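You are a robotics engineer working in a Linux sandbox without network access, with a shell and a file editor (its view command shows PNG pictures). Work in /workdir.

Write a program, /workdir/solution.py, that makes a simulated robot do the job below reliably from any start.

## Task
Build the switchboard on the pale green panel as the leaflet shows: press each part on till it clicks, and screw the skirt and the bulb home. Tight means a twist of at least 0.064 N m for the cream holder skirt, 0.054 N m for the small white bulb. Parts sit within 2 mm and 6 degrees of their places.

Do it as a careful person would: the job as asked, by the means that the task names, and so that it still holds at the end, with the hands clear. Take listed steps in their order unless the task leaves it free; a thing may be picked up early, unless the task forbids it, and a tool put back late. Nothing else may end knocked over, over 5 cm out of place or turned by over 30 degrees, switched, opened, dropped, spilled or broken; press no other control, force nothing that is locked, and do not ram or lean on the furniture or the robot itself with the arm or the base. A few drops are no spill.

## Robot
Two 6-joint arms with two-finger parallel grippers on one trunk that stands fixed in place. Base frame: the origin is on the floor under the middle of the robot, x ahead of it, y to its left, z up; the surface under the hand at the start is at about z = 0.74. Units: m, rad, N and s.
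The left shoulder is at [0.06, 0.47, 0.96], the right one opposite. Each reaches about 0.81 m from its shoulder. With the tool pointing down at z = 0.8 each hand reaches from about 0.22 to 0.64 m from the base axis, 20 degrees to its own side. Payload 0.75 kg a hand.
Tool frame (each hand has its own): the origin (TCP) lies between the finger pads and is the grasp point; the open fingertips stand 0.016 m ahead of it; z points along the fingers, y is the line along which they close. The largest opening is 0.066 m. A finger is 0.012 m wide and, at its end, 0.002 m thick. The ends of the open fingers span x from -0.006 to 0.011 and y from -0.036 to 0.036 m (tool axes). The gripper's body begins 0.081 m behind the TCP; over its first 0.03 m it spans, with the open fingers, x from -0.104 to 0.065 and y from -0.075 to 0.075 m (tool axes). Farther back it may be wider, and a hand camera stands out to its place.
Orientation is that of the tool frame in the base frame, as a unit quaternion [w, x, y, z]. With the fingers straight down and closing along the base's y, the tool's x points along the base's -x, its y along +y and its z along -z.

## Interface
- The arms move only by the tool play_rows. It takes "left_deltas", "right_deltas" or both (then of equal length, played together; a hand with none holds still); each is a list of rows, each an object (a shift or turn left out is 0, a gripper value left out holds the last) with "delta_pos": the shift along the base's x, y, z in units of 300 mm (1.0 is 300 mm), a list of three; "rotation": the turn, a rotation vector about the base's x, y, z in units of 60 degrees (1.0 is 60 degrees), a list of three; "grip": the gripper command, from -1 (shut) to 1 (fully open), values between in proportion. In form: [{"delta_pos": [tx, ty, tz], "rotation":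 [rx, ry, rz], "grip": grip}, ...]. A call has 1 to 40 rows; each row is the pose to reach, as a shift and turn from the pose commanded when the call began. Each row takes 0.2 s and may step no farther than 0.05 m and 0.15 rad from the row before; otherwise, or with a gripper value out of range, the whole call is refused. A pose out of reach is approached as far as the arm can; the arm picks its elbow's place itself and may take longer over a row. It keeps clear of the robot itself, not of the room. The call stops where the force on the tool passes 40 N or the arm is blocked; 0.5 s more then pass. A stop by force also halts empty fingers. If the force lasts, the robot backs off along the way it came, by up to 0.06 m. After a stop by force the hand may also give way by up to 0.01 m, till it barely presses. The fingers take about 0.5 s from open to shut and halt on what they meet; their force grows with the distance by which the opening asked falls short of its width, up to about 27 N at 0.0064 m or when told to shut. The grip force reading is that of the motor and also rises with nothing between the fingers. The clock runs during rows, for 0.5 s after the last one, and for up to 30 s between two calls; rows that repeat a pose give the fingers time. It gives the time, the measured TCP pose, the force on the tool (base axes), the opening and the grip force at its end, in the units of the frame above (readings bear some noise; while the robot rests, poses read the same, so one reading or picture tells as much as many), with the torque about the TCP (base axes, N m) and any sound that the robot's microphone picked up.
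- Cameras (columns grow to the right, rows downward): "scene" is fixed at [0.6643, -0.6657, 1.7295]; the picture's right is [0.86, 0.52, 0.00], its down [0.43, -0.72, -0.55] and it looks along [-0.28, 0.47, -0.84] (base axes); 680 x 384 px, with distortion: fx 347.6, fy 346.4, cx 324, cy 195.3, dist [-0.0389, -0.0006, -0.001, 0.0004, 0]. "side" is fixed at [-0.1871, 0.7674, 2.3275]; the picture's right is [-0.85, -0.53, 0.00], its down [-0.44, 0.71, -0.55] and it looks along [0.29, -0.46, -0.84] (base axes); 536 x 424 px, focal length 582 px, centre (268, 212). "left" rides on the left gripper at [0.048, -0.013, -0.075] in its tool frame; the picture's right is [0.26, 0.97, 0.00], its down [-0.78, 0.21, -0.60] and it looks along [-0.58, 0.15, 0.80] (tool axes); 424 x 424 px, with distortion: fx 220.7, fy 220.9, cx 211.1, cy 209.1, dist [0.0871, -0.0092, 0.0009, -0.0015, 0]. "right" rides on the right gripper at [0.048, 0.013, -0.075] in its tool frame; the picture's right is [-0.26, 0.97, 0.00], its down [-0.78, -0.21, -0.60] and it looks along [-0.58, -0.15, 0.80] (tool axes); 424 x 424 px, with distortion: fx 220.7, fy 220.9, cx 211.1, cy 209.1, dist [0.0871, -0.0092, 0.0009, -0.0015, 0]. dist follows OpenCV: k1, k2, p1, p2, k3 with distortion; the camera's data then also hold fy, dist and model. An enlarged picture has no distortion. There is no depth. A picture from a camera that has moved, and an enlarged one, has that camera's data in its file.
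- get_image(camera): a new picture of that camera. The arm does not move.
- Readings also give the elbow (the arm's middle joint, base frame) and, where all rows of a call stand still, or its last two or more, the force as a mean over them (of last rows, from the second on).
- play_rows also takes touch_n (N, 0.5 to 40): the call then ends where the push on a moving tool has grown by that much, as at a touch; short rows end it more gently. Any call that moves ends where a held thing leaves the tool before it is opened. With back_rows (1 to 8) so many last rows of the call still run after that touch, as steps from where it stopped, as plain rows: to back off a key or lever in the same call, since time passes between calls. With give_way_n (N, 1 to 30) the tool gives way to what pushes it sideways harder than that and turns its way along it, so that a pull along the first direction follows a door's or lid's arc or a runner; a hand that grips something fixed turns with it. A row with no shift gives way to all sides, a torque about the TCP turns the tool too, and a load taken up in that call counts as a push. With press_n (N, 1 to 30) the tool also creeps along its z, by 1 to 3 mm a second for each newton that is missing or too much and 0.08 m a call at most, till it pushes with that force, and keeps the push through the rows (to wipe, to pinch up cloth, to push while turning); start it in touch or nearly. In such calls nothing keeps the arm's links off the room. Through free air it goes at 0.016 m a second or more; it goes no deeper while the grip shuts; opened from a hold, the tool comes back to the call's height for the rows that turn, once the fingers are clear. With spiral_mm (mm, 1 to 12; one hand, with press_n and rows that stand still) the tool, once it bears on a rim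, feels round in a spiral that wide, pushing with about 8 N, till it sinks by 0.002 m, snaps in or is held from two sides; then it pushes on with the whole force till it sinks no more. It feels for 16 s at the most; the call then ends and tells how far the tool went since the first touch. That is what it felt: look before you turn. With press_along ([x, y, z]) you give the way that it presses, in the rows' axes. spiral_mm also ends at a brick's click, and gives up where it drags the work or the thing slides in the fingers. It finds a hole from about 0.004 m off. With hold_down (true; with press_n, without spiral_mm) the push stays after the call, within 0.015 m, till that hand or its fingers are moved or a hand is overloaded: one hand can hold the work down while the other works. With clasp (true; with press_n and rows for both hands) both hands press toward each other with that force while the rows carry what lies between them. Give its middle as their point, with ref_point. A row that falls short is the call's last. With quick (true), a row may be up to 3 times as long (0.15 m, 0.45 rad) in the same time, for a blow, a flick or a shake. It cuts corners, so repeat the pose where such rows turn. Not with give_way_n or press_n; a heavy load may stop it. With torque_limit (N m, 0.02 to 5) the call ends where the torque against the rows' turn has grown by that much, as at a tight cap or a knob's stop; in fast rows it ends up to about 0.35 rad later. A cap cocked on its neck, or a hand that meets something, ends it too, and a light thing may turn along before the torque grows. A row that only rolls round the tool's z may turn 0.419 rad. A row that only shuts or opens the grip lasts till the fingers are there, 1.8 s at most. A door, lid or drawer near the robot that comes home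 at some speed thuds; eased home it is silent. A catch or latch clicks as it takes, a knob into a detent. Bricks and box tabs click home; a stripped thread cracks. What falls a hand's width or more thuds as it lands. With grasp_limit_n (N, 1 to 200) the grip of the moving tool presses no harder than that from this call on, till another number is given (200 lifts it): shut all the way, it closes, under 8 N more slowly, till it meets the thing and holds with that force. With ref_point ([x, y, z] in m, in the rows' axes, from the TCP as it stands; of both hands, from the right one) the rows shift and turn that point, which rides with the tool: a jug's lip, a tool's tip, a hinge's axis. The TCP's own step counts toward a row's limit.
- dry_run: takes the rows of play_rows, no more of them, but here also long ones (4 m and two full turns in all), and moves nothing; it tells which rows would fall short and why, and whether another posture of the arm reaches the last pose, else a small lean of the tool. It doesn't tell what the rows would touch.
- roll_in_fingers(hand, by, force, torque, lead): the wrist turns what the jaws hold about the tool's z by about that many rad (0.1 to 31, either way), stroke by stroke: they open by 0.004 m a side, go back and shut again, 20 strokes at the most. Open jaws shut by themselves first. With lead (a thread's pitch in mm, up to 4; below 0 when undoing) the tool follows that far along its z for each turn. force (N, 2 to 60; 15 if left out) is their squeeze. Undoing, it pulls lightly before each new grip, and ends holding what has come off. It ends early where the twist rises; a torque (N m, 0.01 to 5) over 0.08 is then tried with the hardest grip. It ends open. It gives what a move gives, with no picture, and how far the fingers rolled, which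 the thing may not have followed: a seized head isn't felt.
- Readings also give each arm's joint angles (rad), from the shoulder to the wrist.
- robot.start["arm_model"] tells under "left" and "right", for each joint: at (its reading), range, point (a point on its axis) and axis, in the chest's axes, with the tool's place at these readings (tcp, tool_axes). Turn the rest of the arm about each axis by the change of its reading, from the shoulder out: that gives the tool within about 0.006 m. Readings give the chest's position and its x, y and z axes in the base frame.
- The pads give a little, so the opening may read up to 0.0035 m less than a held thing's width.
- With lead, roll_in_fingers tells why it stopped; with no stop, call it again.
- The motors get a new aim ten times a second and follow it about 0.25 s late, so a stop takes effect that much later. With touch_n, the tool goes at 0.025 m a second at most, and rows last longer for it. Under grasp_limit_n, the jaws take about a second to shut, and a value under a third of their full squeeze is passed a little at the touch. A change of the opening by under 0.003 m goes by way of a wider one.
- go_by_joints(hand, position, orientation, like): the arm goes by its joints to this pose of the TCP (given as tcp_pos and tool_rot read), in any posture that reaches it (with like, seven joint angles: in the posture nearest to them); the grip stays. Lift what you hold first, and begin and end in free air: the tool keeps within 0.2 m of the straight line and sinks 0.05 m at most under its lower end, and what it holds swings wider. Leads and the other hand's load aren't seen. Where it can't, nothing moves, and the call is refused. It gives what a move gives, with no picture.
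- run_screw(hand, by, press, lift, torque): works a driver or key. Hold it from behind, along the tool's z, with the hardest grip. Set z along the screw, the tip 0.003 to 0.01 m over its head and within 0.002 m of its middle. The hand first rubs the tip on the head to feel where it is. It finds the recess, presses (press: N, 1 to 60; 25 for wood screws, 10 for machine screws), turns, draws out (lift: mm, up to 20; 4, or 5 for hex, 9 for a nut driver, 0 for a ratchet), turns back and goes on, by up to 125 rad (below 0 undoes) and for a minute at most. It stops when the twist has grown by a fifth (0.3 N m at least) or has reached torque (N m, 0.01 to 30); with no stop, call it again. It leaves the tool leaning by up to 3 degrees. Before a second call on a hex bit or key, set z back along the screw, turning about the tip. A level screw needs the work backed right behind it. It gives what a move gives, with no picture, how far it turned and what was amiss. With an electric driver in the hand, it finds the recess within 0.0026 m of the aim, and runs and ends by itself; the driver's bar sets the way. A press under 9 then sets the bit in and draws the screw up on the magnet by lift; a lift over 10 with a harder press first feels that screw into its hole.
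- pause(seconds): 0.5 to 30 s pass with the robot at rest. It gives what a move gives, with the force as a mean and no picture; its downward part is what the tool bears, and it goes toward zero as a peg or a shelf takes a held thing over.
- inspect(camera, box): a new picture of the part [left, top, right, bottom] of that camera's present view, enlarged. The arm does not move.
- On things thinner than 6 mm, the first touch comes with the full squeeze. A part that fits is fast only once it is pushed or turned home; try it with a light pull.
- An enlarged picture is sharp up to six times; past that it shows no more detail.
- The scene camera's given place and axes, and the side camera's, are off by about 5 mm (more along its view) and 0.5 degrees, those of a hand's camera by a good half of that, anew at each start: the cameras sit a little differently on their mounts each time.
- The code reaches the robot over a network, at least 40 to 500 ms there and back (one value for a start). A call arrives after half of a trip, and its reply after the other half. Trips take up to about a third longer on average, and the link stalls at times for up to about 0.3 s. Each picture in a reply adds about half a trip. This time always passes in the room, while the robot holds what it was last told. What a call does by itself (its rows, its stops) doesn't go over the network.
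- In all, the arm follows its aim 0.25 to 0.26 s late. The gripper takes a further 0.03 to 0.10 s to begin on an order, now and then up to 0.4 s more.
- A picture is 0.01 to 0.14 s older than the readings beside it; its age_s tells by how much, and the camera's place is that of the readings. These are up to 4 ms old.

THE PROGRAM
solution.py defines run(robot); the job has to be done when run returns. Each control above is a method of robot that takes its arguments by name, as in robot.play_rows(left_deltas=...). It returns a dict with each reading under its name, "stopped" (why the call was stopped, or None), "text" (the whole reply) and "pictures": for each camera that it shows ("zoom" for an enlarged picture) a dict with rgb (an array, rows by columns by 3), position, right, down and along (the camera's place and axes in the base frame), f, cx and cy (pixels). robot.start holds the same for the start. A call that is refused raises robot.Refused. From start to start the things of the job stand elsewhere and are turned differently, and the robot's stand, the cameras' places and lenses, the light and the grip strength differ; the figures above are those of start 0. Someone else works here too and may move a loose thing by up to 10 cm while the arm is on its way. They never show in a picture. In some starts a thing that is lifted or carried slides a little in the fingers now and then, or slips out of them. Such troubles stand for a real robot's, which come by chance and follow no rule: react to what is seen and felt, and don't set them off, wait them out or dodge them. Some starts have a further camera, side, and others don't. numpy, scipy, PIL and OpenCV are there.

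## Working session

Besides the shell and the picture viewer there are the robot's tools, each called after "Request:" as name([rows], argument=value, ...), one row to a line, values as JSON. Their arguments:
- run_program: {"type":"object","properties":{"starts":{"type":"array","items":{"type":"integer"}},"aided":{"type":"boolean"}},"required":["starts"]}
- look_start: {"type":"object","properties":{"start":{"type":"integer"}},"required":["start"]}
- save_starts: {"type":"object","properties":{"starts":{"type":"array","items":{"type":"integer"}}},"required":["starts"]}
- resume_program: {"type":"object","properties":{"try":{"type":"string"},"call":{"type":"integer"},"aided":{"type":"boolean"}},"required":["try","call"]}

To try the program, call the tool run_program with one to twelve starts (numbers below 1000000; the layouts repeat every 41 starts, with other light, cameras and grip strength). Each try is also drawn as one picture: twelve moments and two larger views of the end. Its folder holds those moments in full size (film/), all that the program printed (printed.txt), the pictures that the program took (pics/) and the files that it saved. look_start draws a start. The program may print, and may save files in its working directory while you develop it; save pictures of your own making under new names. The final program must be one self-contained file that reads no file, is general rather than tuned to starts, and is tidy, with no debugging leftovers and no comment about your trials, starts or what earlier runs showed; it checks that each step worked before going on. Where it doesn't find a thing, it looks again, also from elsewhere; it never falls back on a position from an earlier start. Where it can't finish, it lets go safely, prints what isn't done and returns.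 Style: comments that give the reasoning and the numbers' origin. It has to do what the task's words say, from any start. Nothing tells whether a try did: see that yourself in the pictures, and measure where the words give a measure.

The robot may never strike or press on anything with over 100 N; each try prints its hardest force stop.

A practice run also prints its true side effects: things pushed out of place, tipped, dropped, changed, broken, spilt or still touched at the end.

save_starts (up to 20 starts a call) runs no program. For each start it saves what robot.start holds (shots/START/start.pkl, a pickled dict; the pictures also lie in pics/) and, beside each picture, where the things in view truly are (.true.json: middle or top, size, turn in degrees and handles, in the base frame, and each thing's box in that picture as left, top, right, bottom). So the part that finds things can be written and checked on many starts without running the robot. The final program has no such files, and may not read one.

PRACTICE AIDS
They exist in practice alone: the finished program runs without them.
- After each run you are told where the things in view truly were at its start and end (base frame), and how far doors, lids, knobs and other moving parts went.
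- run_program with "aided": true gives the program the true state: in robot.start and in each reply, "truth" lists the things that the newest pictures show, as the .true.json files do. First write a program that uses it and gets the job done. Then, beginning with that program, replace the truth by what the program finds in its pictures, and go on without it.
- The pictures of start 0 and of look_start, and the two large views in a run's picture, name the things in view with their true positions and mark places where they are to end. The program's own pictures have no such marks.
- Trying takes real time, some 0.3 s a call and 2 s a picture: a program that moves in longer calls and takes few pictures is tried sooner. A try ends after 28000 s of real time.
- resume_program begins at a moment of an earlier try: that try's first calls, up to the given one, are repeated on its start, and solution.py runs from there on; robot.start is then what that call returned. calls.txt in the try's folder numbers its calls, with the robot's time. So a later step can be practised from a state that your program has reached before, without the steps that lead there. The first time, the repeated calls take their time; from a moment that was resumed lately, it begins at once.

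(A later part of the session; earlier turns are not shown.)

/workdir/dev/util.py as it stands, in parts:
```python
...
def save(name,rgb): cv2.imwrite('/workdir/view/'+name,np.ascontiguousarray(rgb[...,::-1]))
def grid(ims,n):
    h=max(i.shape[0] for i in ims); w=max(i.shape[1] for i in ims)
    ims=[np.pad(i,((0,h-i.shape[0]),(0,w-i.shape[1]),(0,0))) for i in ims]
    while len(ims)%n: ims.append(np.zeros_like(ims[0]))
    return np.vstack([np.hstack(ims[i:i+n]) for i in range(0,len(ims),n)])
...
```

```bash
cd /workdir && ls -la . src dev runs view 2>/dev/null | head -120
```

```text
.:
total 72
drwxr-xr-x  9 agent agent  4096 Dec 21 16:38 .
drwxr-xr-x 22 root  root   4096 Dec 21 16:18 ..
-rw-r--r--  1 agent agent   321 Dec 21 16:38 build.py
drwxr-xr-x  3 agent agent  4096 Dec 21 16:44 dev
drwxr-xr-x  2 agent agent  4096 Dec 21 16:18 pics
drwxr-xr-x 11 agent agent  4096 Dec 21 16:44 runs
drwxr-xr-x 42 agent agent  4096 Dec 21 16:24 shots
-rw-r--r--  1 agent agent 28063 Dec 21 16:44 solution.py
drwxr-xr-x  2 agent agent  4096 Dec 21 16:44 src
drwxr-xr-x  3 agent agent  4096 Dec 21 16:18 start0
drwxr-xr-x  2 agent agent  4096 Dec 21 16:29 view

dev:
total 100
drwxr-xr-x 3 agent agent  4096 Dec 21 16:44 .
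drwxr-xr-x 9 agent agent  4096 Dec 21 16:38 ..
drwxr-xr-x 2 agent agent  4096 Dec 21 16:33 __pycache__
-rw-r--r-- 1 agent agent  8449 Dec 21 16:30 ba0.pkl
-rw-r--r-- 1 agent agent  4015 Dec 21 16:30 ba0.py
-rw-r--r-- 1 agent agent  3123 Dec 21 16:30 fit0.py
-rw-r--r-- 1 agent agent  2740 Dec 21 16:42 fit1.py
-rw-r--r-- 1 agent agent  1460 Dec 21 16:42 grip0.py
-rw-r--r-- 1 agent agent  4393 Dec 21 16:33 kin0.py
-rw-r--r-- 1 agent agent  1539 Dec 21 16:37 lag0.py
-rw-r--r-- 1 agent agent 24846 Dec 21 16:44 lib.py
-rw-r--r-- 1 agent agent  2313 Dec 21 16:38 m_cal.py
-rw-r--r-- 1 agent agent  3215 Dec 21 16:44 m_data.py
-rw-r--r-- 1 agent agent   768 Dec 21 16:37 panels.npy
-rw-r--r-- 1 agent agent  1603 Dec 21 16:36 panels.py
-rw-r--r-- 1 agent agent  1917 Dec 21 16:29 util.py

runs:
total 44
drwxr-xr-x 11 agent agent 4096 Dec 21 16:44 .
drwxr-xr-x  9 agent agent 4096 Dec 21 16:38 ..
drwxr-xr-x  4 agent agent 4096 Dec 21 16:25 003_start0
drwxr-xr-x  4 agent agent 4096 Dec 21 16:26 004_start0
drwxr-xr-x  4 agent agent 4096 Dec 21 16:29 005_start0
drwxr-xr-x  4 agent agent 4096 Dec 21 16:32 006_start0
drwxr-xr-x  4 agent agent 4096 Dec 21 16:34 007_start0
drwxr-xr-x  4 agent agent 4096 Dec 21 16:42 008_start0
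drwxr-xr-x  4 agent agent 4096 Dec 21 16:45 009_start0
drwxr-xr-x  4 agent agent 4096 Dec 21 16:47 009_start20
drwxr-xr-x  4 agent agent 4096 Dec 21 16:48 009_start36

src:
total 40
drwxr-xr-x 2 agent agent  4096 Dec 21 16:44 .
drwxr-xr-x 9 agent agent  4096 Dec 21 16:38 ..
-rw-r--r-- 1 agent agent  3706 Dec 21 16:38 a_geometry.py
-rw-r--r-- 1 agent agent 11114 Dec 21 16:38 b_arm.py
-rw-r--r-- 1 agent agent  5349 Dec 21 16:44 c_panel.py
-rw-r--r-- 1 agent agent  4671 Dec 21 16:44 e_room.py

view:
total 18544
drwxr-xr-x 2 agent agent    4096 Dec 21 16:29 .
drwxr-xr-x 9 agent agent    4096 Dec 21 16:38 ..
-rw-r--r-- 1 agent agent 1819106 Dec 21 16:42 a.png
-rw-r--r-- 1 agent agent 1785687 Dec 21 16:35 b.png
-rw-r--r-- 1 agent agent 2271644 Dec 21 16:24 scenes0.png
-rw-r--r-- 1 agent agent 2312752 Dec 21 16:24 scenes1.png
-rw-r--r-- 1 agent agent 2291565 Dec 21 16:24 scenes2.png
-rw-r--r-- 1 agent agent 3196151 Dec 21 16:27 td0.png
-rw-r--r-- 1 agent agent 3153488 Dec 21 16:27 td1.png
-rw-r--r-- 1 agent agent 2137330 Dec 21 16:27 td2.png
```

```bash
cd /workdir && cat src/a_geometry.py src/b_arm.py
```

```text
import itertools

import cv2
import numpy as np
from scipy.optimize import least_squares
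from scipy.spatial.transform import Rotation

MM = 0.001
DEG = np.pi / 180
UP = np.array([0.0, 0.0, 1.0])


# ---------------------------------------------------------------------------------------------
# Poses and pictures
# ---------------------------------------------------------------------------------------------

def spin(axis, angle):
    """Turn about the x (0), y (1) or z (2) axis; `angle` may be an array."""
    angle = np.asarray(angle, float)
    i, j = (axis + 1) % 3, (axis + 2) % 3
    m = np.zeros(angle.shape + (3, 3))
    m[..., axis, axis] = 1
    m[..., i, i] = m[..., j, j] = np.cos(angle)
    m[..., j, i] = np.sin(angle)
    m[..., i, j] = -m[..., j, i]
    return m


def turn(vector):
    return Rotation.from_rotvec(vector).as_matrix()


def turn_vector(matrix):
    return Rotation.from_matrix(matrix).as_rotvec()


def frame(rotation=np.eye(3), position=(0, 0, 0)):
    """4 x 4 pose; both arguments may carry leading array axes."""
    rotation, position = np.asarray(rotation, float), np.asarray(position, float)
    t = np.zeros(np.broadcast_shapes(rotation.shape[:-2], position.shape[:-1]) + (4, 4))
    t[..., :3, :3], t[..., :3, 3], t[..., 3, 3] = rotation, position, 1
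    return t


def inverse(t):
    back = np.swapaxes(t[..., :3, :3], -1, -2)
    return frame(back, -(back @ t[..., :3, 3:])[..., 0])


def carry(t, points):
    """Points (n x 3) taken through one pose or through a stack of poses."""
    return np.asarray(points, float) @ np.swapaxes(t[..., :3, :3], -1, -2) + t[..., None, :3, 3]


def shifted(t, offset):
    return frame(t[..., :3, :3], t[..., :3, 3] + offset)


def unit(v):
    v = np.asarray(v, float)
    return v / np.maximum(np.linalg.norm(v, axis=-1, keepdims=True), 1e-12)


def angle_between(a, b):
    return np.arccos(np.clip(np.sum(unit(a) * unit(b), -1), -1, 1))


def gap(a, b):
    """Distance and angle from one pose to another."""
    return (np.linalg.norm(a[:3, 3] - b[:3, 3]),
            np.linalg.norm(turn_vector(a[:3, :3] @ b[:3, :3].T)))


def blend(a, b, share):
    rotation = turn(share * turn_vector(b[:3, :3] @ a[:3, :3].T)) @ a[:3, :3]
    return frame(rotation, a[:3, 3] + share * (b[:3, 3] - a[:3, 3]))


def camera_pose(picture):
    u, _, vt = np.linalg.svd(np.array([picture[k] for k in ("right", "down", "along")]).T)
    return frame(u @ vt, picture["position"])


class View:
    """An enlarged picture (these have no distortion) with the pose of its camera."""

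    def __init__(self, picture, pose):
        self.rgb = np.asarray(picture["rgb"])
        self.f = float(picture["f"])
        self.centre = np.array([picture["cx"], picture["cy"]], float)
        self.size = np.array(self.rgb.shape[1::-1])
        self.pose = pose

    @property
    def eye(self):
        return self.pose[:3, 3]

    def project(self, points):
        """Pixels and depths of points in the base frame."""
        c = (points - self.eye) @ self.pose[:3, :3]
        depth = np.maximum(c[..., 2], 1e-4)
        return c[..., :2] * (self.f / depth)[..., None] + self.centre, depth

    def contains(self, pixels, margin=0):
        return ((pixels >= margin) & (pixels <= self.size - 1 - margin)).all(-1)

    def rays(self, pixels):
        flat = (np.asarray(pixels, float) - self.centre) / self.f
        return np.concatenate([flat, np.ones_like(flat[..., :1])], -1) @ self.pose[:3, :3].T

    def on_level(self, pixels, z):
        """Where the pixels' rays meet the level plane at height z."""
        rays = self.rays(pixels)
        return self.eye + rays * ((z - self.eye[2]) / np.minimum(rays[..., 2], -1e-6))[..., None]
# ---------------------------------------------------------------------------------------------
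# The arms
# ---------------------------------------------------------------------------------------------

# Link lengths from robot.start["arm_model"]. The left arm is the right one with joints 1, 4 and
# 6 counted the other way round, so one set of formulas serves both.
UPPER_ARM, ELBOW_BEND = np.hypot(0.06, 0.3), np.arctan2(0.06, 0.3)
FOREARM, HAND = 0.3, 0.1998
# The joints' ranges, less room for calibration offsets and lag. The elbow and the wrist pitch
# also keep off their straight positions, where friction alone reads as 40 N.
JOINT_LOW = np.array([-2.9, -1.7, 0.74, -2.9, 0.25, -2.9])
JOINT_HIGH = np.array([2.9, 1.16, 2.9, 2.9, 2.1, 2.9])
# Half the dead band that friction gives each joint, and the sag under the arm's weight, as
# small steps up and down show them. They only start the running estimate in Arm.
PLAY = np.array([0.17, 1.1, 0.55, 0.35, 0.3, 0.2]) * DEG
SAG = np.array([0.0, 0.2, 1.0, 0.0, -0.5, 0.0]) * DEG
DOWNWARD = np.diag([-1.0, 1.0, -1.0])
FULL_OPENING = 0.066


def forward(q, shoulder):
    """Tool pose(s) at joint angles q."""
    q = np.moveaxis(np.asarray(q, float), -1, 0)
    upper, fore = q[1] + ELBOW_BEND, q[1] + q[2]
    out = UPPER_ARM * np.sin(upper) + FOREARM * np.sin(fore)
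    wrist = np.stack([out * np.cos(q[0]), out * np.sin(q[0]),
                      UPPER_ARM * np.cos(upper) + FOREARM * np.cos(fore)], -1)
    rotation = spin(2, q[0]) @ spin(1, fore) @ spin(2, q[3]) @ spin(1, q[4]) @ spin(2, q[5])
    return frame(rotation, shoulder + wrist + HAND * rotation[..., 2])


def backward(tool, shoulder):
    """Joint angles (elbow up, wrist pitched down) for tool pose(s); too far gives a straight arm."""
    x, y, z = np.moveaxis(tool[..., :3, 3] - HAND * tool[..., :3, 2] - shoulder, -1, 0)
    cosine = (x * x + y * y + z * z - UPPER_ARM ** 2 - FOREARM ** 2) / (2 * UPPER_ARM * FOREARM)
    elbow = np.arccos(np.clip(cosine, -1, 1))
    upper = (np.arctan2(np.hypot(x, y), z)
             - np.arctan2(FOREARM * np.sin(elbow), UPPER_ARM + FOREARM * np.cos(elbow)))
    waist = np.arctan2(y, x)
    m = np.swapaxes(spin(2, waist) @ spin(1, upper + elbow), -1, -2) @ tool[..., :3, :3]
    return np.stack([waist, upper - ELBOW_BEND, elbow + ELBOW_BEND,
                     np.arctan2(m[..., 1, 2], m[..., 0, 2]),
                     np.arccos(np.clip(m[..., 2, 2], -1, 1)),
                     np.arctan2(m[..., 2, 1], -m[..., 2, 0])], -1)


class Halted(Exception):
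    """A move that should have been free was stopped."""


class Arm:
    """One arm, addressed in true joint angles: the readings plus the calibrated offsets."""

    def __init__(self, robot, name):
        self.robot, self.name = robot, name
        self.side = 1 if name == "left" else -1
        start = robot.start
        self.shoulder = np.array(start["arm_model"][name]["point"][1]) + start["chest position"]
        self.lens = start["pictures"][name]
        self.note(start)
        self.given_mount = inverse(self.read_pose) @ camera_pose(self.lens)
        self.mount = self.given_mount
        self.offsets = np.zeros(6)
        self.base = np.eye(4)
        self.aim = self.read.copy()
        self.grip = 1.0
        # A joint that last moved in direction s rests at aim + sag - s * play. A Kalman filter
        # a joint keeps (sag, play) up to date.
        self.lag = np.stack([SAG, PLAY], -1)
        self.lag_doubt = np.array([np.diag([0.7 * DEG, 0.3 * w]) ** 2 for w in PLAY])

    def note(self, reply):
        """Take over the readings of a reply."""
        def value(key):
            return np.array(reply[f"{self.name}_{key}"], float)

        rotation = Rotation.from_quat(np.roll(value("tool_rot"), -1)).as_matrix()
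        self.read_pose = frame(rotation, value("tcp_pos"))
        self.read = backward(self.read_pose, self.shoulder)
        self.force, self.torque = value("ft_force"), value("wrist_torque")
        self.width, self.squeeze = float(value("width")), float(value("finger_force"))
        self.reply = reply

    # ----- kinematics

    @property
    def q(self):
        return self.read + self.offsets

    @property
    def pose(self):
        return self.pose_at(self.q)

    def pose_at(self, q):
        return self.base @ forward(q, self.shoulder)

    def joints_for(self, tool):
        return backward(inverse(self.base) @ tool, self.shoulder)

    def room(self, q):
        """How far (rad) joint angles are from the nearest limit; below 0 they are out of range."""
        read = q - self.offsets
        return np.minimum(read - JOINT_LOW, JOINT_HIGH - read).min(-1)

    def jacobian(self, q):
        here, moved = self.pose_at(q), self.pose_at(q + 1e-6 * np.eye(6))
        return np.hstack([moved[:, :3, 3] - here[:3, 3],
                          turn_vector(moved[:, :3, :3] @ here[:3, :3].T)]).T / 1e-6

    # ----- moving

    def play(self, aims, grips=None, **options):
        """Send the joint aims as rows, splitting steps that are too long for one row."""
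        grips = [self.grip] * len(aims) if grips is None else grips
        steps, last = [], self.aim
        for aim, grip in zip(aims, grips):
            distance, angle = gap(forward(last, self.shoulder), forward(aim, self.shoulder))
            count = int(max(distance / 0.046, angle / 0.138)) + 1
            steps += [(last + (aim - last) * (k + 1) / count, grip) for k in range(count)]
            last = aim
        for first in range(0, len(steps), 40):
            origin, rows = forward(self.aim, self.shoulder), []
            for aim, grip in steps[first:first + 40]:
                tool = forward(aim, self.shoulder)
                rotation = turn_vector(tool[:3, :3] @ origin[:3, :3].T)
                rows.append({"delta_pos": ((tool[:3, 3] - origin[:3, 3]) / 0.3).tolist(),
                             "rotation": (rotation / (60 * DEG)).tolist(), "grip": float(grip)})
            self.note(self.robot.play_rows(**{f"{self.name}_deltas": rows}, **options))
            self.aim, self.grip = aim, grip
            if self.reply["stopped"]:
                # The robot has dropped the rest of the rows; it now aims about where it is.
                self.aim = self.read - self.lag[:, 0]
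                break
        return self.reply["stopped"]

    def aims_for(self, path):
        """Aims that lead each joint by its dead band, and the way each joint moves last."""
        aims, last, ways = [], self.q, np.zeros(6)
        for q in path:
            # Steps under 0.03 degrees are within the readings' noise and keep the old way.
            moving = np.abs(q - last) > 0.03 * DEG
            ways = np.where(moving, np.sign(q - last), ways)
            last = np.where(moving, q, last)
            aims.append(q - self.offsets - self.lag[:, 0] + ways * self.lag[:, 1])
        return aims, ways

    def follow(self, path, rest=1, grip=None):
        """Go through free air along true joint angles, then stand still for `rest` rows."""
        before = self.read
        aims, ways = self.aims_for(path)
        aims += [aims[-1]] * rest
        stopped = self.play(aims, None if grip is None else [grip] * len(aims))
        if stopped:
            raise Halted(stopped)
        travel = np.linalg.norm((self.read - before)[:5])
        for j in range(6):
            self.lag_doubt[j, 0, 0] += (0.03 * DEG) ** 2 + (min(travel, 0.6) * 0.8 * DEG) ** 2
            if ways[j] and abs(self.read[j] - before[j]) > 0.15 * DEG:
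                h = np.array([1.0, -ways[j]])
                spread = self.lag_doubt[j] @ h
                gain = spread / (h @ spread + (0.13 * DEG) ** 2)
                self.lag[j] += gain * (self.read[j] - self.aim[j] - h @ self.lag[j])
                self.lag_doubt[j] -= np.outer(gain, spread)

    def joint_line(self, start, goal):
        """Joint angles from start to goal, a row apart."""
        fine = start + np.linspace(0, 1, 9)[:, None] * (goal - start)
        tools = self.pose_at(fine)
        distance, angle = np.max([gap(a, b) for a, b in zip(tools, tools[1:])], 0) * 8
        count = int(max(distance / 0.038, angle / 0.115, np.abs(goal - start).max() / 0.2)) + 1
        return [start + (goal - start) * (k + 1) / count for k in range(count)]

    def straight_line(self, start, goal, step=0.02):
        """Joint angles along a straight way of the tool."""
        distance, angle = gap(start, goal)
        count = int(max(distance / step, angle / 0.1)) + 1
        return list(self.joints_for(np.array([blend(start, goal, (k + 1) / count)
                                              for k in range(count)])))

    def move(self, goal, step=0.02, rest=1, grip=None):
        self.follow(self.straight_line(self.pose, goal, step), rest, grip)

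    def settle(self, goal, within=0.7 * MM, tries=4):
        """Work off what friction left of the way to the goal; gives the distance that remains."""
        for _ in range(tries):
            distance, angle = gap(self.pose, goal)
            if distance < within and angle < 0.8 * DEG:
                break
            self.follow([self.joints_for(goal)])
        return gap(self.pose, goal)[0]

    def jump(self, q):
        """Go by the robot's own joint move, after which the aim is known exactly."""
        aim = q - self.offsets
        tool = forward(aim, self.shoulder)
        like = np.insert(aim * [-self.side, 1, 1, -self.side, 1, -self.side], 2, 0)
        orientation = np.roll(Rotation.from_matrix(tool[:3, :3]).as_quat(), 1)
        self.note(self.robot.go_by_joints(hand=self.name, position=tool[:3, 3].tolist(),
                                          orientation=orientation.tolist(), like=like.tolist()))
        self.aim = aim

    # ----- looking

    def look(self, points=None, margin=1.15):
        """An enlarged picture round the given points (the whole view without them)."""
        size = self.lens["rgb"].shape[0]
        middle, half = np.full(2, size / 2), size / 2
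        if points is not None:
            c = carry(inverse(self.pose @ self.mount), points)
            flat = np.clip(c[:, :2] / np.maximum(c[:, 2:], 1e-3), -1.2, 1.2)
            r2 = (flat ** 2).sum(1, keepdims=True)
            k1, k2 = self.lens["dist"][:2]
            pixels = (flat * (1 + k1 * r2 + k2 * r2 ** 2) * self.lens["f"]
                      + [self.lens["cx"], self.lens["cy"]]).clip(0, size)
            # Enlarging more than six times adds no detail.
            half = np.clip(np.ptp(pixels, axis=0).max() / 2 * margin, size / 12, size / 2)
            middle = np.clip((pixels.min(0) + pixels.max(0)) / 2, half, size - half)
        box = np.clip(np.round(np.r_[middle - half, middle + half]), 0, size).astype(int)
        picture = self.robot.inspect(camera=self.name, box=box.tolist())["pictures"]["zoom"]
        read = backward(camera_pose(picture) @ inverse(self.given_mount), self.shoulder)
        view = View(picture, self.pose_at(read + self.offsets) @ self.mount)
        view.read, view.tool, view.width = read, self.pose_at(read + self.offsets), self.width
        return view
```

```bash
cd /workdir && cat src/c_panel.py src/e_room.py dev/m_data.py build.py dev/util.py
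```

```text
# ---------------------------------------------------------------------------------------------
# The panel, and the calibration of the arms on it
# ---------------------------------------------------------------------------------------------

# Panel frame: origin on the top face at the first switch's seat, x away from the robot, y to
# its left. Each seat has a dark dot in its middle; their places come from a bundle adjustment
# of close pictures.
SEATS = {"switch 1": (0, 0), "switch 2": (0, -38), "switch 3": (0, -76), "regulator": (-6, -129),
         "outlet base": (-6, -198), "bush 1": (-45, -19), "bush 2": (-45, -59),
         "breaker": (78, -4), "white base": (78, -52), "brown base": (78, -96),
         "lamp body": (85, -131), "holder": (78, -190)}
DOTS = np.array([(x, y, 0) for x, y in SEATS.values()]) * MM
TABLE_Z, BOARD_Z, PANEL_Z = 0.740, 0.749, 0.763


def find_dots(view):
    """Sub-pixel middles of the dark, elliptic spots that lie on pale green."""
    rgb = view.rgb.astype(np.float32)
    green = cv2.GaussianBlur(rgb[..., 1], (0, 0), 0.6)
    around = cv2.morphologyEx(green, cv2.MORPH_CLOSE, np.ones((31, 31), np.uint8))
    dark = (green < 0.62 * around).astype(np.uint8)
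    count, labels, stats, _ = cv2.connectedComponentsWithStats(dark, connectivity=4)
    found = []
    for k in range(1, count):
        x, y, w, h, area = stats[k]
        if not 10 <= area <= 800 or not view.contains(np.array([[x, y], [x + w, y + h]]), 3).all():
            continue
        window = np.s_[y - 3:y + h + 3, x - 3:x + w + 3]
        spot = (labels[window] == k).astype(np.uint8)
        spread = np.linalg.eigvalsh(np.cov(np.nonzero(spot)) + np.eye(2) / 12)
        if area < 0.93 * 4 * np.pi * np.sqrt(spread.prod()) or spread[1] > 7 * spread[0]:
            continue
        grown = cv2.dilate(spot, np.ones((3, 3), np.uint8))
        ring = cv2.dilate(grown, np.ones((3, 3), np.uint8)) > grown
        red_ring, green_ring, _ = rgb[window][ring].mean(0)
        bright, deep = 0.9 * np.median(green[window][ring]), 1.1 * np.median(green[window][spot > 0])
        if green_ring < 0.97 * red_ring or bright <= deep:
            continue
        weight = np.clip((bright - green[window]) / (bright - deep), 0, 1) * grown
        rows, columns = np.mgrid[window]
        found.append(np.array([(columns * weight).sum(), (rows * weight).sum()]) / weight.sum())
    return np.array(found).reshape(-1, 2)


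def match_dots(view):
    """Which dots the view shows, and at which pixels; None for fewer than six."""
    pixels = find_dots(view)
    if len(pixels) < 6:
        return None
    # An uncalibrated camera sees the panel's plane shifted and a little skewed: try each pair
    # of a spot and a dot as the anchor, then let an affine map take up the skew.
    seen, best = view.on_level(pixels, PANEL_Z)[:, :2], None
    padded = np.c_[seen, np.ones(len(seen))]
    for spot, dot, yaw in itertools.product(seen, DOTS[:, :2], (0, -0.15, 0.15)):
        guess = (seen - spot) @ spin(2, yaw)[:2, :2] + dot
        for tolerance in (9 * MM, 8 * MM, 4 * MM, 2.5 * MM):
            distance = np.linalg.norm(guess[:, None] - DOTS[:, :2], axis=2)
            near, ids = distance.min(1) < tolerance, distance.argmin(1)
            if near.sum() < 5:
                break
            affine = np.linalg.lstsq(padded[near], DOTS[ids[near], :2], rcond=None)[0]
            guess = padded @ affine
        else:
            plain = np.abs(np.linalg.svd(affine[:2])[1] - 1).max() < 0.2
            if plain and len(set(ids[near])) == near.sum() > (len(best[0]) if best else 5):
                best = ids[near], pixels[near]
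    return best


def calibrate(sightings):
    """Fit the arms' errors and the panel's pose to sightings (arm, view, dot ids, pixels).

    Joint offsets, the camera's seat on the hand and a small tilt of each arm's foot explain
    the pictures to about 0.3 mm. Gives the panel's pose and the misfit that remains.
    """
    arms = list({id(s[0]): s[0] for s in sightings}.values())
    origin = np.mean([(v.on_level(px, PANEL_Z) - DOTS[ids]).mean(0) for _, v, ids, px in sightings], 0)
    # Expected sizes of the errors, from the robot's description: joints, mount, foot.
    scale = np.r_[[0.035] * 6, [0.003] * 3, [0.005] * 3, [0.01] * 2, [0.002] * 3]

    def apply(x):
        for arm, errors in zip(arms, x[3:].reshape(len(arms), -1) * scale):
            arm.offsets = errors[:6]
            arm.mount = frame(turn(errors[9:12]), errors[6:9]) @ arm.given_mount
            tilt = turn([*errors[12:14], 0])
            arm.base = frame(tilt, arm.shoulder - tilt @ arm.shoulder + errors[14:])
        return frame(spin(2, 0.1 * x[2]), origin + [0.05 * x[0], 0.05 * x[1], 0])

    def misfit(x):
        dots, parts = carry(apply(x), DOTS), []
        for arm, view, ids, pixels in sightings:
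            view.tool = arm.pose_at(view.read + arm.offsets)
            view.pose = view.tool @ arm.mount
            projected, depth = view.project(dots[ids])
            parts.append(((projected - pixels) * depth[:, None] / view.f).ravel())
        return np.concatenate(parts)

    fit = least_squares(lambda x: np.r_[misfit(x) / (0.5 * MM), x],
                        np.zeros(3 + len(arms) * len(scale)), loss="soft_l1", f_scale=2)
    return apply(fit.x), 1.5 * np.median(np.abs(misfit(fit.x)))
# ---------------------------------------------------------------------------------------------
# Clearances
# ---------------------------------------------------------------------------------------------

def box_points(low, high, spacing):
    """Points on the faces of a box."""
    axes = [np.linspace(a, b, int(np.ceil((b - a) / spacing)) + 1) for a, b in zip(low, high)]
    points = np.stack(np.meshgrid(*axes, indexing="ij"), -1).reshape(-1, 3)
    return points[((points == low) | (points == high)).any(1)]


def finger_section(z):
    """A finger's edges in x and its inner and outer face beyond half the opening, in mm.

    Measured in the other hand's pictures: the fingers are wedges, and their inner faces lean
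    so that the tips meet first.
    """
    heights = [-77, -60, -49, -34, 16]
    return (np.interp(z, heights, [-22, -25, -29, -22, -2.5]),
            np.interp(z, heights, [22, 25, 28, 18, 7.5]),
            np.interp(z, heights, [6, 6, 5, 4, 0]), np.interp(z, heights, [28, 28, 27, 25, 1.5]))


def finger_points():
    points = []
    for z in (16, 13, 10, 7, 4, 0, -4, -8, -13, -18, -24, -30, -37, -45, -53, -64):
        left, right, inner, outer = finger_section(z)
        for x in np.linspace(left, right, 3 if z > -10 else 5):
            points += [(x, inner, z), (x, outer, z)]
    return np.array(points) * MM


FINGER = finger_points()
# Rail, motor, the camera housings on either side, and the wrist (tool frame, mm).
HAND_BODY = np.vstack([box_points(low, high, 16) for low, high in (
    ((-22, -75, -100), (22, 75, -77)), ((-39, -25, -135), (29, 25, -85)),
    ((-105, -23, -135), (-58, 23, -91)), ((36, -25, -94), (61, 25, -70)),
    ((-40, -40, -200), (40, 40, -168)))]) * MM


def fingers_at(opening):
    one = FINGER + [0, opening / 2, 0]
    return np.vstack([one, one * [1, -1, 1]])


def hand_at(opening):
    return np.vstack([fingers_at(opening), HAND_BODY])


class Solid:
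    """A box, or an upright cylinder, in the base frame."""

    def __init__(self, pose, low, high, rounded=False):
        low, high = np.array(low, float), np.array(high, float)
        self.pose = pose @ frame(position=(low + high) / 2)
        self.half, self.rounded = (high - low) / 2, rounded

    def distance(self, points):
        """Signed distance of each point from the surface."""
        local = np.abs((points - self.pose[:3, 3]) @ self.pose[:3, :3])
        if self.rounded:
            beyond = np.stack([np.hypot(local[..., 0], local[..., 1]) - self.half[0],
                               local[..., 2] - self.half[2]], -1)
        else:
            beyond = local - self.half
        outside = np.maximum(beyond, 0)
        return np.sqrt(np.einsum("...i,...i", outside, outside)) + np.minimum(beyond.max(-1), 0)


def clearance(poses, points, solids, enough=0.03):
    """For each pose, the least distance of the points that it carries from the solids."""
    poses = np.asarray(poses).reshape(-1, 4, 4)
    least = np.full(len(poses), float(enough))
    if not len(poses):
        return least
    # Points are taken in small bunches, and only bunches near a solid are looked at closely.
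    _, bunch = np.unique(np.floor(points / 0.045), axis=0, return_inverse=True)
    members = [points[bunch.ravel() == k] for k in range(bunch.max() + 1)]
    middles = np.array([m.mean(0) for m in members])
    radii = np.array([np.linalg.norm(m - c, axis=1).max() for m, c in zip(members, middles)])
    placed = carry(poses, middles)
    for solid in solids:
        near = solid.distance(placed) - radii < least[:, None]
        for k in np.flatnonzero(near.any(0)):
            which = np.flatnonzero(near[:, k])
            closest = solid.distance(carry(poses[which], members[k])).min(1)
            least[which] = np.minimum(least[which], closest)
    return least


def aimed_poses(arm, target, distances, rng, count=2500, widest=55 * DEG):
    """Joint angles from which the hand's camera sees the target just beyond the fingertips.

    Also gives the tool poses and the lines of sight.
    """
    azimuth, slant = rng.uniform(-np.pi, np.pi, count), widest * rng.uniform(0, 1, count)
    sight_turn = spin(2, azimuth) @ spin(1, -slant) @ spin(2, rng.uniform(-np.pi, np.pi, count))
    # This line of sight, 12 degrees from the fingers' own direction, is free of them.
    rotation = sight_turn @ DOWNWARD @ spin(1, 12 * DEG)
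    sight = -sight_turn[..., 2]
    eye = target - sight * rng.uniform(*distances, (count, 1))
    tools = frame(rotation, eye - rotation @ arm.mount[:3, 3])
    q = arm.joints_for(tools)
    good = (arm.room(q) > 0.02) & (np.abs(q[:, 3]) < 1.4)
    return q[good], tools[good], sight[good]
import pickle,time
def setup(robot):
    rng=np.random.default_rng(1)
    A={h:Arm(robot,h) for h in('left','right')}
    park={h:a.joints_for(frame(spin(2,-a.side*.3)@DOWNWARD,[.33,a.side*.45,1.0])) for h,a in A.items()}
    for h,a in A.items(): a.jump(park[h])
    r=A['right']; O=None
    for y in (0,-.12,.12):
        C=np.array([.44,y,PANEL_Z]); q,T,s=aimed_poses(r,C,(.3,.36),rng); k=(np.abs(q-r.q).sum(1)*.2+s[:,2]).argmin()
        r.follow(r.joint_line(r.q,q[k])); v=r.look(C+np.array([[a*.12,b*.2,0] for a in(-1,1) for b in(-1,1)]),1); m=match_dots(v)
        if m: O=(v.on_level(m[1],PANEL_Z)-DOTS[m[0]]).mean(0); break
    C=O+[.02,-.1,0]; corners=C+np.array([[a*.085,b*.125,0] for a in(-1,1) for b in(-1,1)]); S=[]
    for h in('right','left'):
        a=A[h]; q,T,s=aimed_poses(a,C,(.21,.36),rng,6000); q=q[(T[:,2,3]>.88)&(T[:,0,3]<C[0]+.06)]
        pick=[0]
        for i in range(13): pick.append(np.linalg.norm((q[:,None]-q[pick])*[3,3,2,1.5,1.5,.5],axis=2).min(1).argmax())
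        q=q[pick]; q=q[np.argsort(q[:,5])]
        if abs(q[0,5]-a.q[5])>abs(q[-1,5]-a.q[5]): q=q[::-1]
        for g in q:
            a.follow(a.joint_line(a.q,g),rest=2); v=a.look(corners,1.0); m=match_dots(v)
            if m: S.append((a,v,*m))
        a.follow(a.joint_line(a.q,park[h]))
    P,e=calibrate(S); print('cal',len(S),P[:3,3]*1e3,turn_vector(P[:3,:3])/DEG,e*1e3)
    return A,park,P,rng
def run(robot):
    np.set_printoptions(precision=2,suppress=True,linewidth=200)
    A,park,P,rng=setup(robot); out=dict(P=P,survey=[],close=[],truth=robot.start['truth'],mount={h:a.mount for h,a in A.items()})
    leaf=[Solid(P@frame(spin(1,.3),[.235,0,-.02]),[0,-.34,0],[.2,.12,.32])]; H=hand_at(.066)
    for h in('right','left'):
        a=A[h]; ys=np.arange(-.64,.5,.12); ys=ys[(ys+P[1,3])*a.side>0]; ys=ys[np.argsort(-abs(ys+P[1,3]))]
        for C in [(.0,y) for y in ys]+[(.2,y) for y in ys[::-1]]:
            C=carry(P,[[*C,-.014]])[0]; q,T,s=aimed_poses(a,C,(.26,.32),rng)
            ok=(clearance(T,H,leaf)>.025)&(T[:,2,3]>.87); q,s=q[ok],s[ok]
            k=(np.abs(q-a.q).sum(1)*.2+angle_between(s,-UP)).argmin()
            a.follow(a.joint_line(a.q,q[k]),rest=1); v=a.look(C+np.array([[i*.13,j*.13,0] for i in(-1,1) for j in(-1,1)]),.9); out['survey'].append(v.__dict__)
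        for t in sorted(robot.start['truth'],key=lambda t:t['centre'][1]):
            C=np.array(t['centre'])
            if C[1]*a.side<0: continue
            q,T,s=aimed_poses(a,C,(.14,.26),rng,8000,65*DEG)
            d=np.linalg.norm(T[:,:3,3]-C,axis=1)
            ok=(clearance(T,H,leaf+[Solid(np.eye(4),[-1,-1,0],[1,1,.785 if a.side>0 else .80])])>.025); q,s,d=q[ok],s[ok],d[ok]
            if not len(q): continue
            az=np.arctan2(C[1]-a.shoulder[1],C[0]-a.shoulder[0])
            for daz,el in ((0,0),(1.2,.85),(-1.2,.85)):
                w=spin(2,az+daz)@spin(1,-el)@-UP; k=(np.abs(q-a.q).sum(1)*.1+angle_between(s,w)+d*3).argmin()
                a.follow(a.joint_line(a.q,q[k]),rest=2); r=np.linalg.norm(t['size'])/2
                v=a.look(C+r*np.r_[np.eye(3),-np.eye(3)],1.3); out['close'].append((t,v.__dict__))
        a.follow(a.joint_line(a.q,park[h]))
    pickle.dump(out,open('data.pkl','wb'))
import glob,sys
src=''.join(open(f).read().rstrip('\n')+'\n\n\n' for f in sorted(glob.glob('/workdir/src/*.py'))).rstrip('\n')+'\n'
open('/workdir/dev/lib.py','w').write(src)
if len(sys.argv)>1: open('/workdir/solution.py','w').write(src+'\n\n'+open(sys.argv[1]).read())
else: open('/workdir/solution.py','w').write(src)
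import cv2, numpy as np, json, pickle, glob
def proj(p, X):
    R=np.array([p['right'],p['down'],p['along']]); c=(np.asarray(X)-np.array(p['position']))@R.T
    x=c[...,0]/c[...,2]; y=c[...,1]/c[...,2]
    if 'dist' in p:
        k1,k2,p1,p2,k3=p['dist']; r2=x*x+y*y; r2=np.minimum(r2,4); d=1+k1*r2+k2*r2**2+k3*r2**3
        x,y=x*d+2*p1*x*y+p2*(r2+2*x*x), y*d+p1*(r2+2*y*y)+2*p2*x*y
    u=np.stack([p['f']*x+p['cx'],p.get('fy',p['f'])*y+p['cy']],-1)
    u[c[...,2]<=0]=-1e4
    return u
def topdown(p,z=0.755,res=0.0015,xr=(0.2,0.85),yr=(-0.75,0.7)):
    xs=np.arange(xr[1],xr[0],-res); ys=np.arange(yr[1],yr[0],-res)
    X=np.stack(np.broadcast_arrays(xs[:,None],ys[None,:],z),-1)
    u=proj(p,X).astype(np.float32)
    return cv2.remap(p['rgb'],u[...,0],u[...,1],cv2.INTER_CUBIC)
def loadpic(f):
    p=json.load(open(f[:-4]+'.json')); p['rgb']=cv2.imread(f)[...,::-1].copy(); return p
def save(name,rgb): cv2.imwrite('/workdir/view/'+name,np.ascontiguousarray(rgb[...,::-1]))
def grid(ims,n):
    h=max(i.shape[0] for i in ims); w=max(i.shape[1] for i in ims)
    ims=[np.pad(i,((0,h-i.shape[0]),(0,w-i.shape[1]),(0,0))) for i in ims]
    while len(ims)%n: ims.append(np.zeros_like(ims[0]))
    return np.vstack([np.hstack(ims[i:i+n]) for i in range(0,len(ims),n)])
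def stitch(pics,F=1000.):
    """zoom pictures of one camera pose -> one picture"""
    lo=np.min([[-p['cx']/p['f'],-p['cy']/p['f']] for p in pics],0); hi=np.max([[(424-p['cx'])/p['f'],(424-p['cy'])/p['f']] for p in pics],0)
    W,H=((hi-lo)*F).astype(int); can=np.zeros((H,W,3),np.uint8)
    for p in pics:
        s=F/p['f']; M=np.array([[s,0,-p['cx']*s-lo[0]*F],[0,s,-p['cy']*s-lo[1]*F]])
        w=cv2.warpAffine(p['rgb'],M,(W,H),flags=cv2.INTER_CUBIC); m=cv2.erode(cv2.warpAffine(np.ones(p['rgb'].shape[:2],np.uint8),M,(W,H)),np.ones((7,7)))
        can[m>0]=w[m>0]
    q=dict(pics[0]); q.update(rgb=can,f=F,cx=-lo[0]*F,cy=-lo[1]*F); return q
```

```bash
cd /workdir && cat > dev/show9.py <<'E'
import sys; sys.path.insert(0,'/workdir/dev')
from util import *
d=pickle.load(open('runs/009_start%s/data.pkl'%sys.argv[1],'rb'))
print(d['P'][:3,3], len(d['survey']), len(d['close']))
ims=[cv2.resize(v['rgb'],(300,300),interpolation=cv2.INTER_AREA) for v in d['survey']]
save('a.png',grid(ims,5))
names=[]
for t,v in d['close'][::3]: print(t)
ims=[cv2.resize(v['rgb'],(212,212),interpolation=cv2.INTER_AREA) for t,v in d['close']]
save('b.png',grid(ims,9))
E
python3 dev/show9.py 20
```

```text
[ 0.41295495 -0.07245613  0.763     ] 20 48
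{'name': 'black regulator knob', 'centre': [0.515, -0.676, 0.748], 'size': [0.025, 0.026, 0.016], 'yaw': -108.0, 'tilt': 0, 'foot_top_z': [0.74, 0.756]}
{'name': 'white outlet cover', 'centre': [0.621, -0.521, 0.752], 'size': [0.044, 0.044, 0.012], 'yaw': -73.0, 'tilt': 12, 'foot_top_z': [0.74, 0.764]}
{'name': 'grey fan regulator', 'centre': [0.41, -0.376, 0.766], 'size': [0.046, 0.046, 0.034], 'yaw': -126.0, 'tilt': 0, 'foot_top_z': [0.749, 0.783]}
{'name': 'outlet contact base', 'centre': [0.535, -0.371, 0.759], 'size': [0.044, 0.044, 0.02], 'yaw': -148.0, 'tilt': 0, 'foot_top_z': [0.749, 0.769]}
{'name': 'cream light switch', 'centre': [0.285, -0.16, 0.752], 'size': [0.024, 0.044, 0.024], 'yaw': 162.0, 'tilt': 90, 'foot_top_z': [0.74, 0.764]}
{'name': 'brown fuse base', 'centre': [0.594, -0.133, 0.758], 'size': [0.027, 0.054, 0.019], 'yaw': -18.0, 'tilt': 0, 'foot_top_z': [0.749, 0.768]}
{'name': 'rubber cable bush', 'centre': [0.397, 0.003, 0.757], 'size': [0.013, 0.013, 0.017], 'yaw': -21.0, 'tilt': 0, 'foot_top_z': [0.749, 0.766]}
{'name': 'pilot lamp body', 'centre': [0.621, 0.025, 0.749], 'size': [0.018, 0.018, 0.025], 'yaw': 178.0, 'tilt': 90, 'foot_top_z': [0.74, 0.758]}
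{'name': 'brown fuse carrier', 'centre': [0.564, 0.085, 0.762], 'size': [0.023, 0.044, 0.026], 'yaw': -37.0, 'tilt': 0, 'foot_top_z': [0.749, 0.775]}
{'name': 'rubber cable bush', 'centre': [0.658, 0.158, 0.748], 'size': [0.013, 0.013, 0.017], 'yaw': -66.0, 'tilt': 0, 'foot_top_z': [0.74, 0.757]}
{'name': 'cream light switch', 'centre': [0.379, 0.168, 0.761], 'size': [0.024, 0.044, 0.024], 'yaw': 125.0, 'tilt': 0, 'foot_top_z': [0.749, 0.773]}
{'name': 'black circuit breaker', 'centre': [0.538, 0.234, 0.77], 'size': [0.032, 0.06, 0.043], 'yaw': 137.0, 'tilt': 0, 'foot_top_z': [0.749, 0.792]}
{'name': 'white fuse base', 'centre': [0.37, 0.238, 0.758], 'size': [0.027, 0.054, 0.019], 'yaw': -149.0, 'tilt': 0, 'foot_top_z': [0.749, 0.768]}
{'name': 'red lamp lens', 'centre': [0.314, 0.26, 0.748], 'size': [0.018, 0.018, 0.017], 'yaw': -75.0, 'tilt': 0, 'foot_top_z': [0.74, 0.757]}
{'name': 'white fuse carrier', 'centre': [0.455, 0.27, 0.751], 'size': [0.023, 0.044, 0.026], 'yaw': -94.0, 'tilt': 90, 'foot_top_z': [0.74, 0.763]}
{'name': 'cream light switch', 'centre': [0.39, 0.323, 0.752], 'size': [0.024, 0.044, 0.024], 'yaw': -76.0, 'tilt': 0, 'foot_top_z': [0.74, 0.764]}
```

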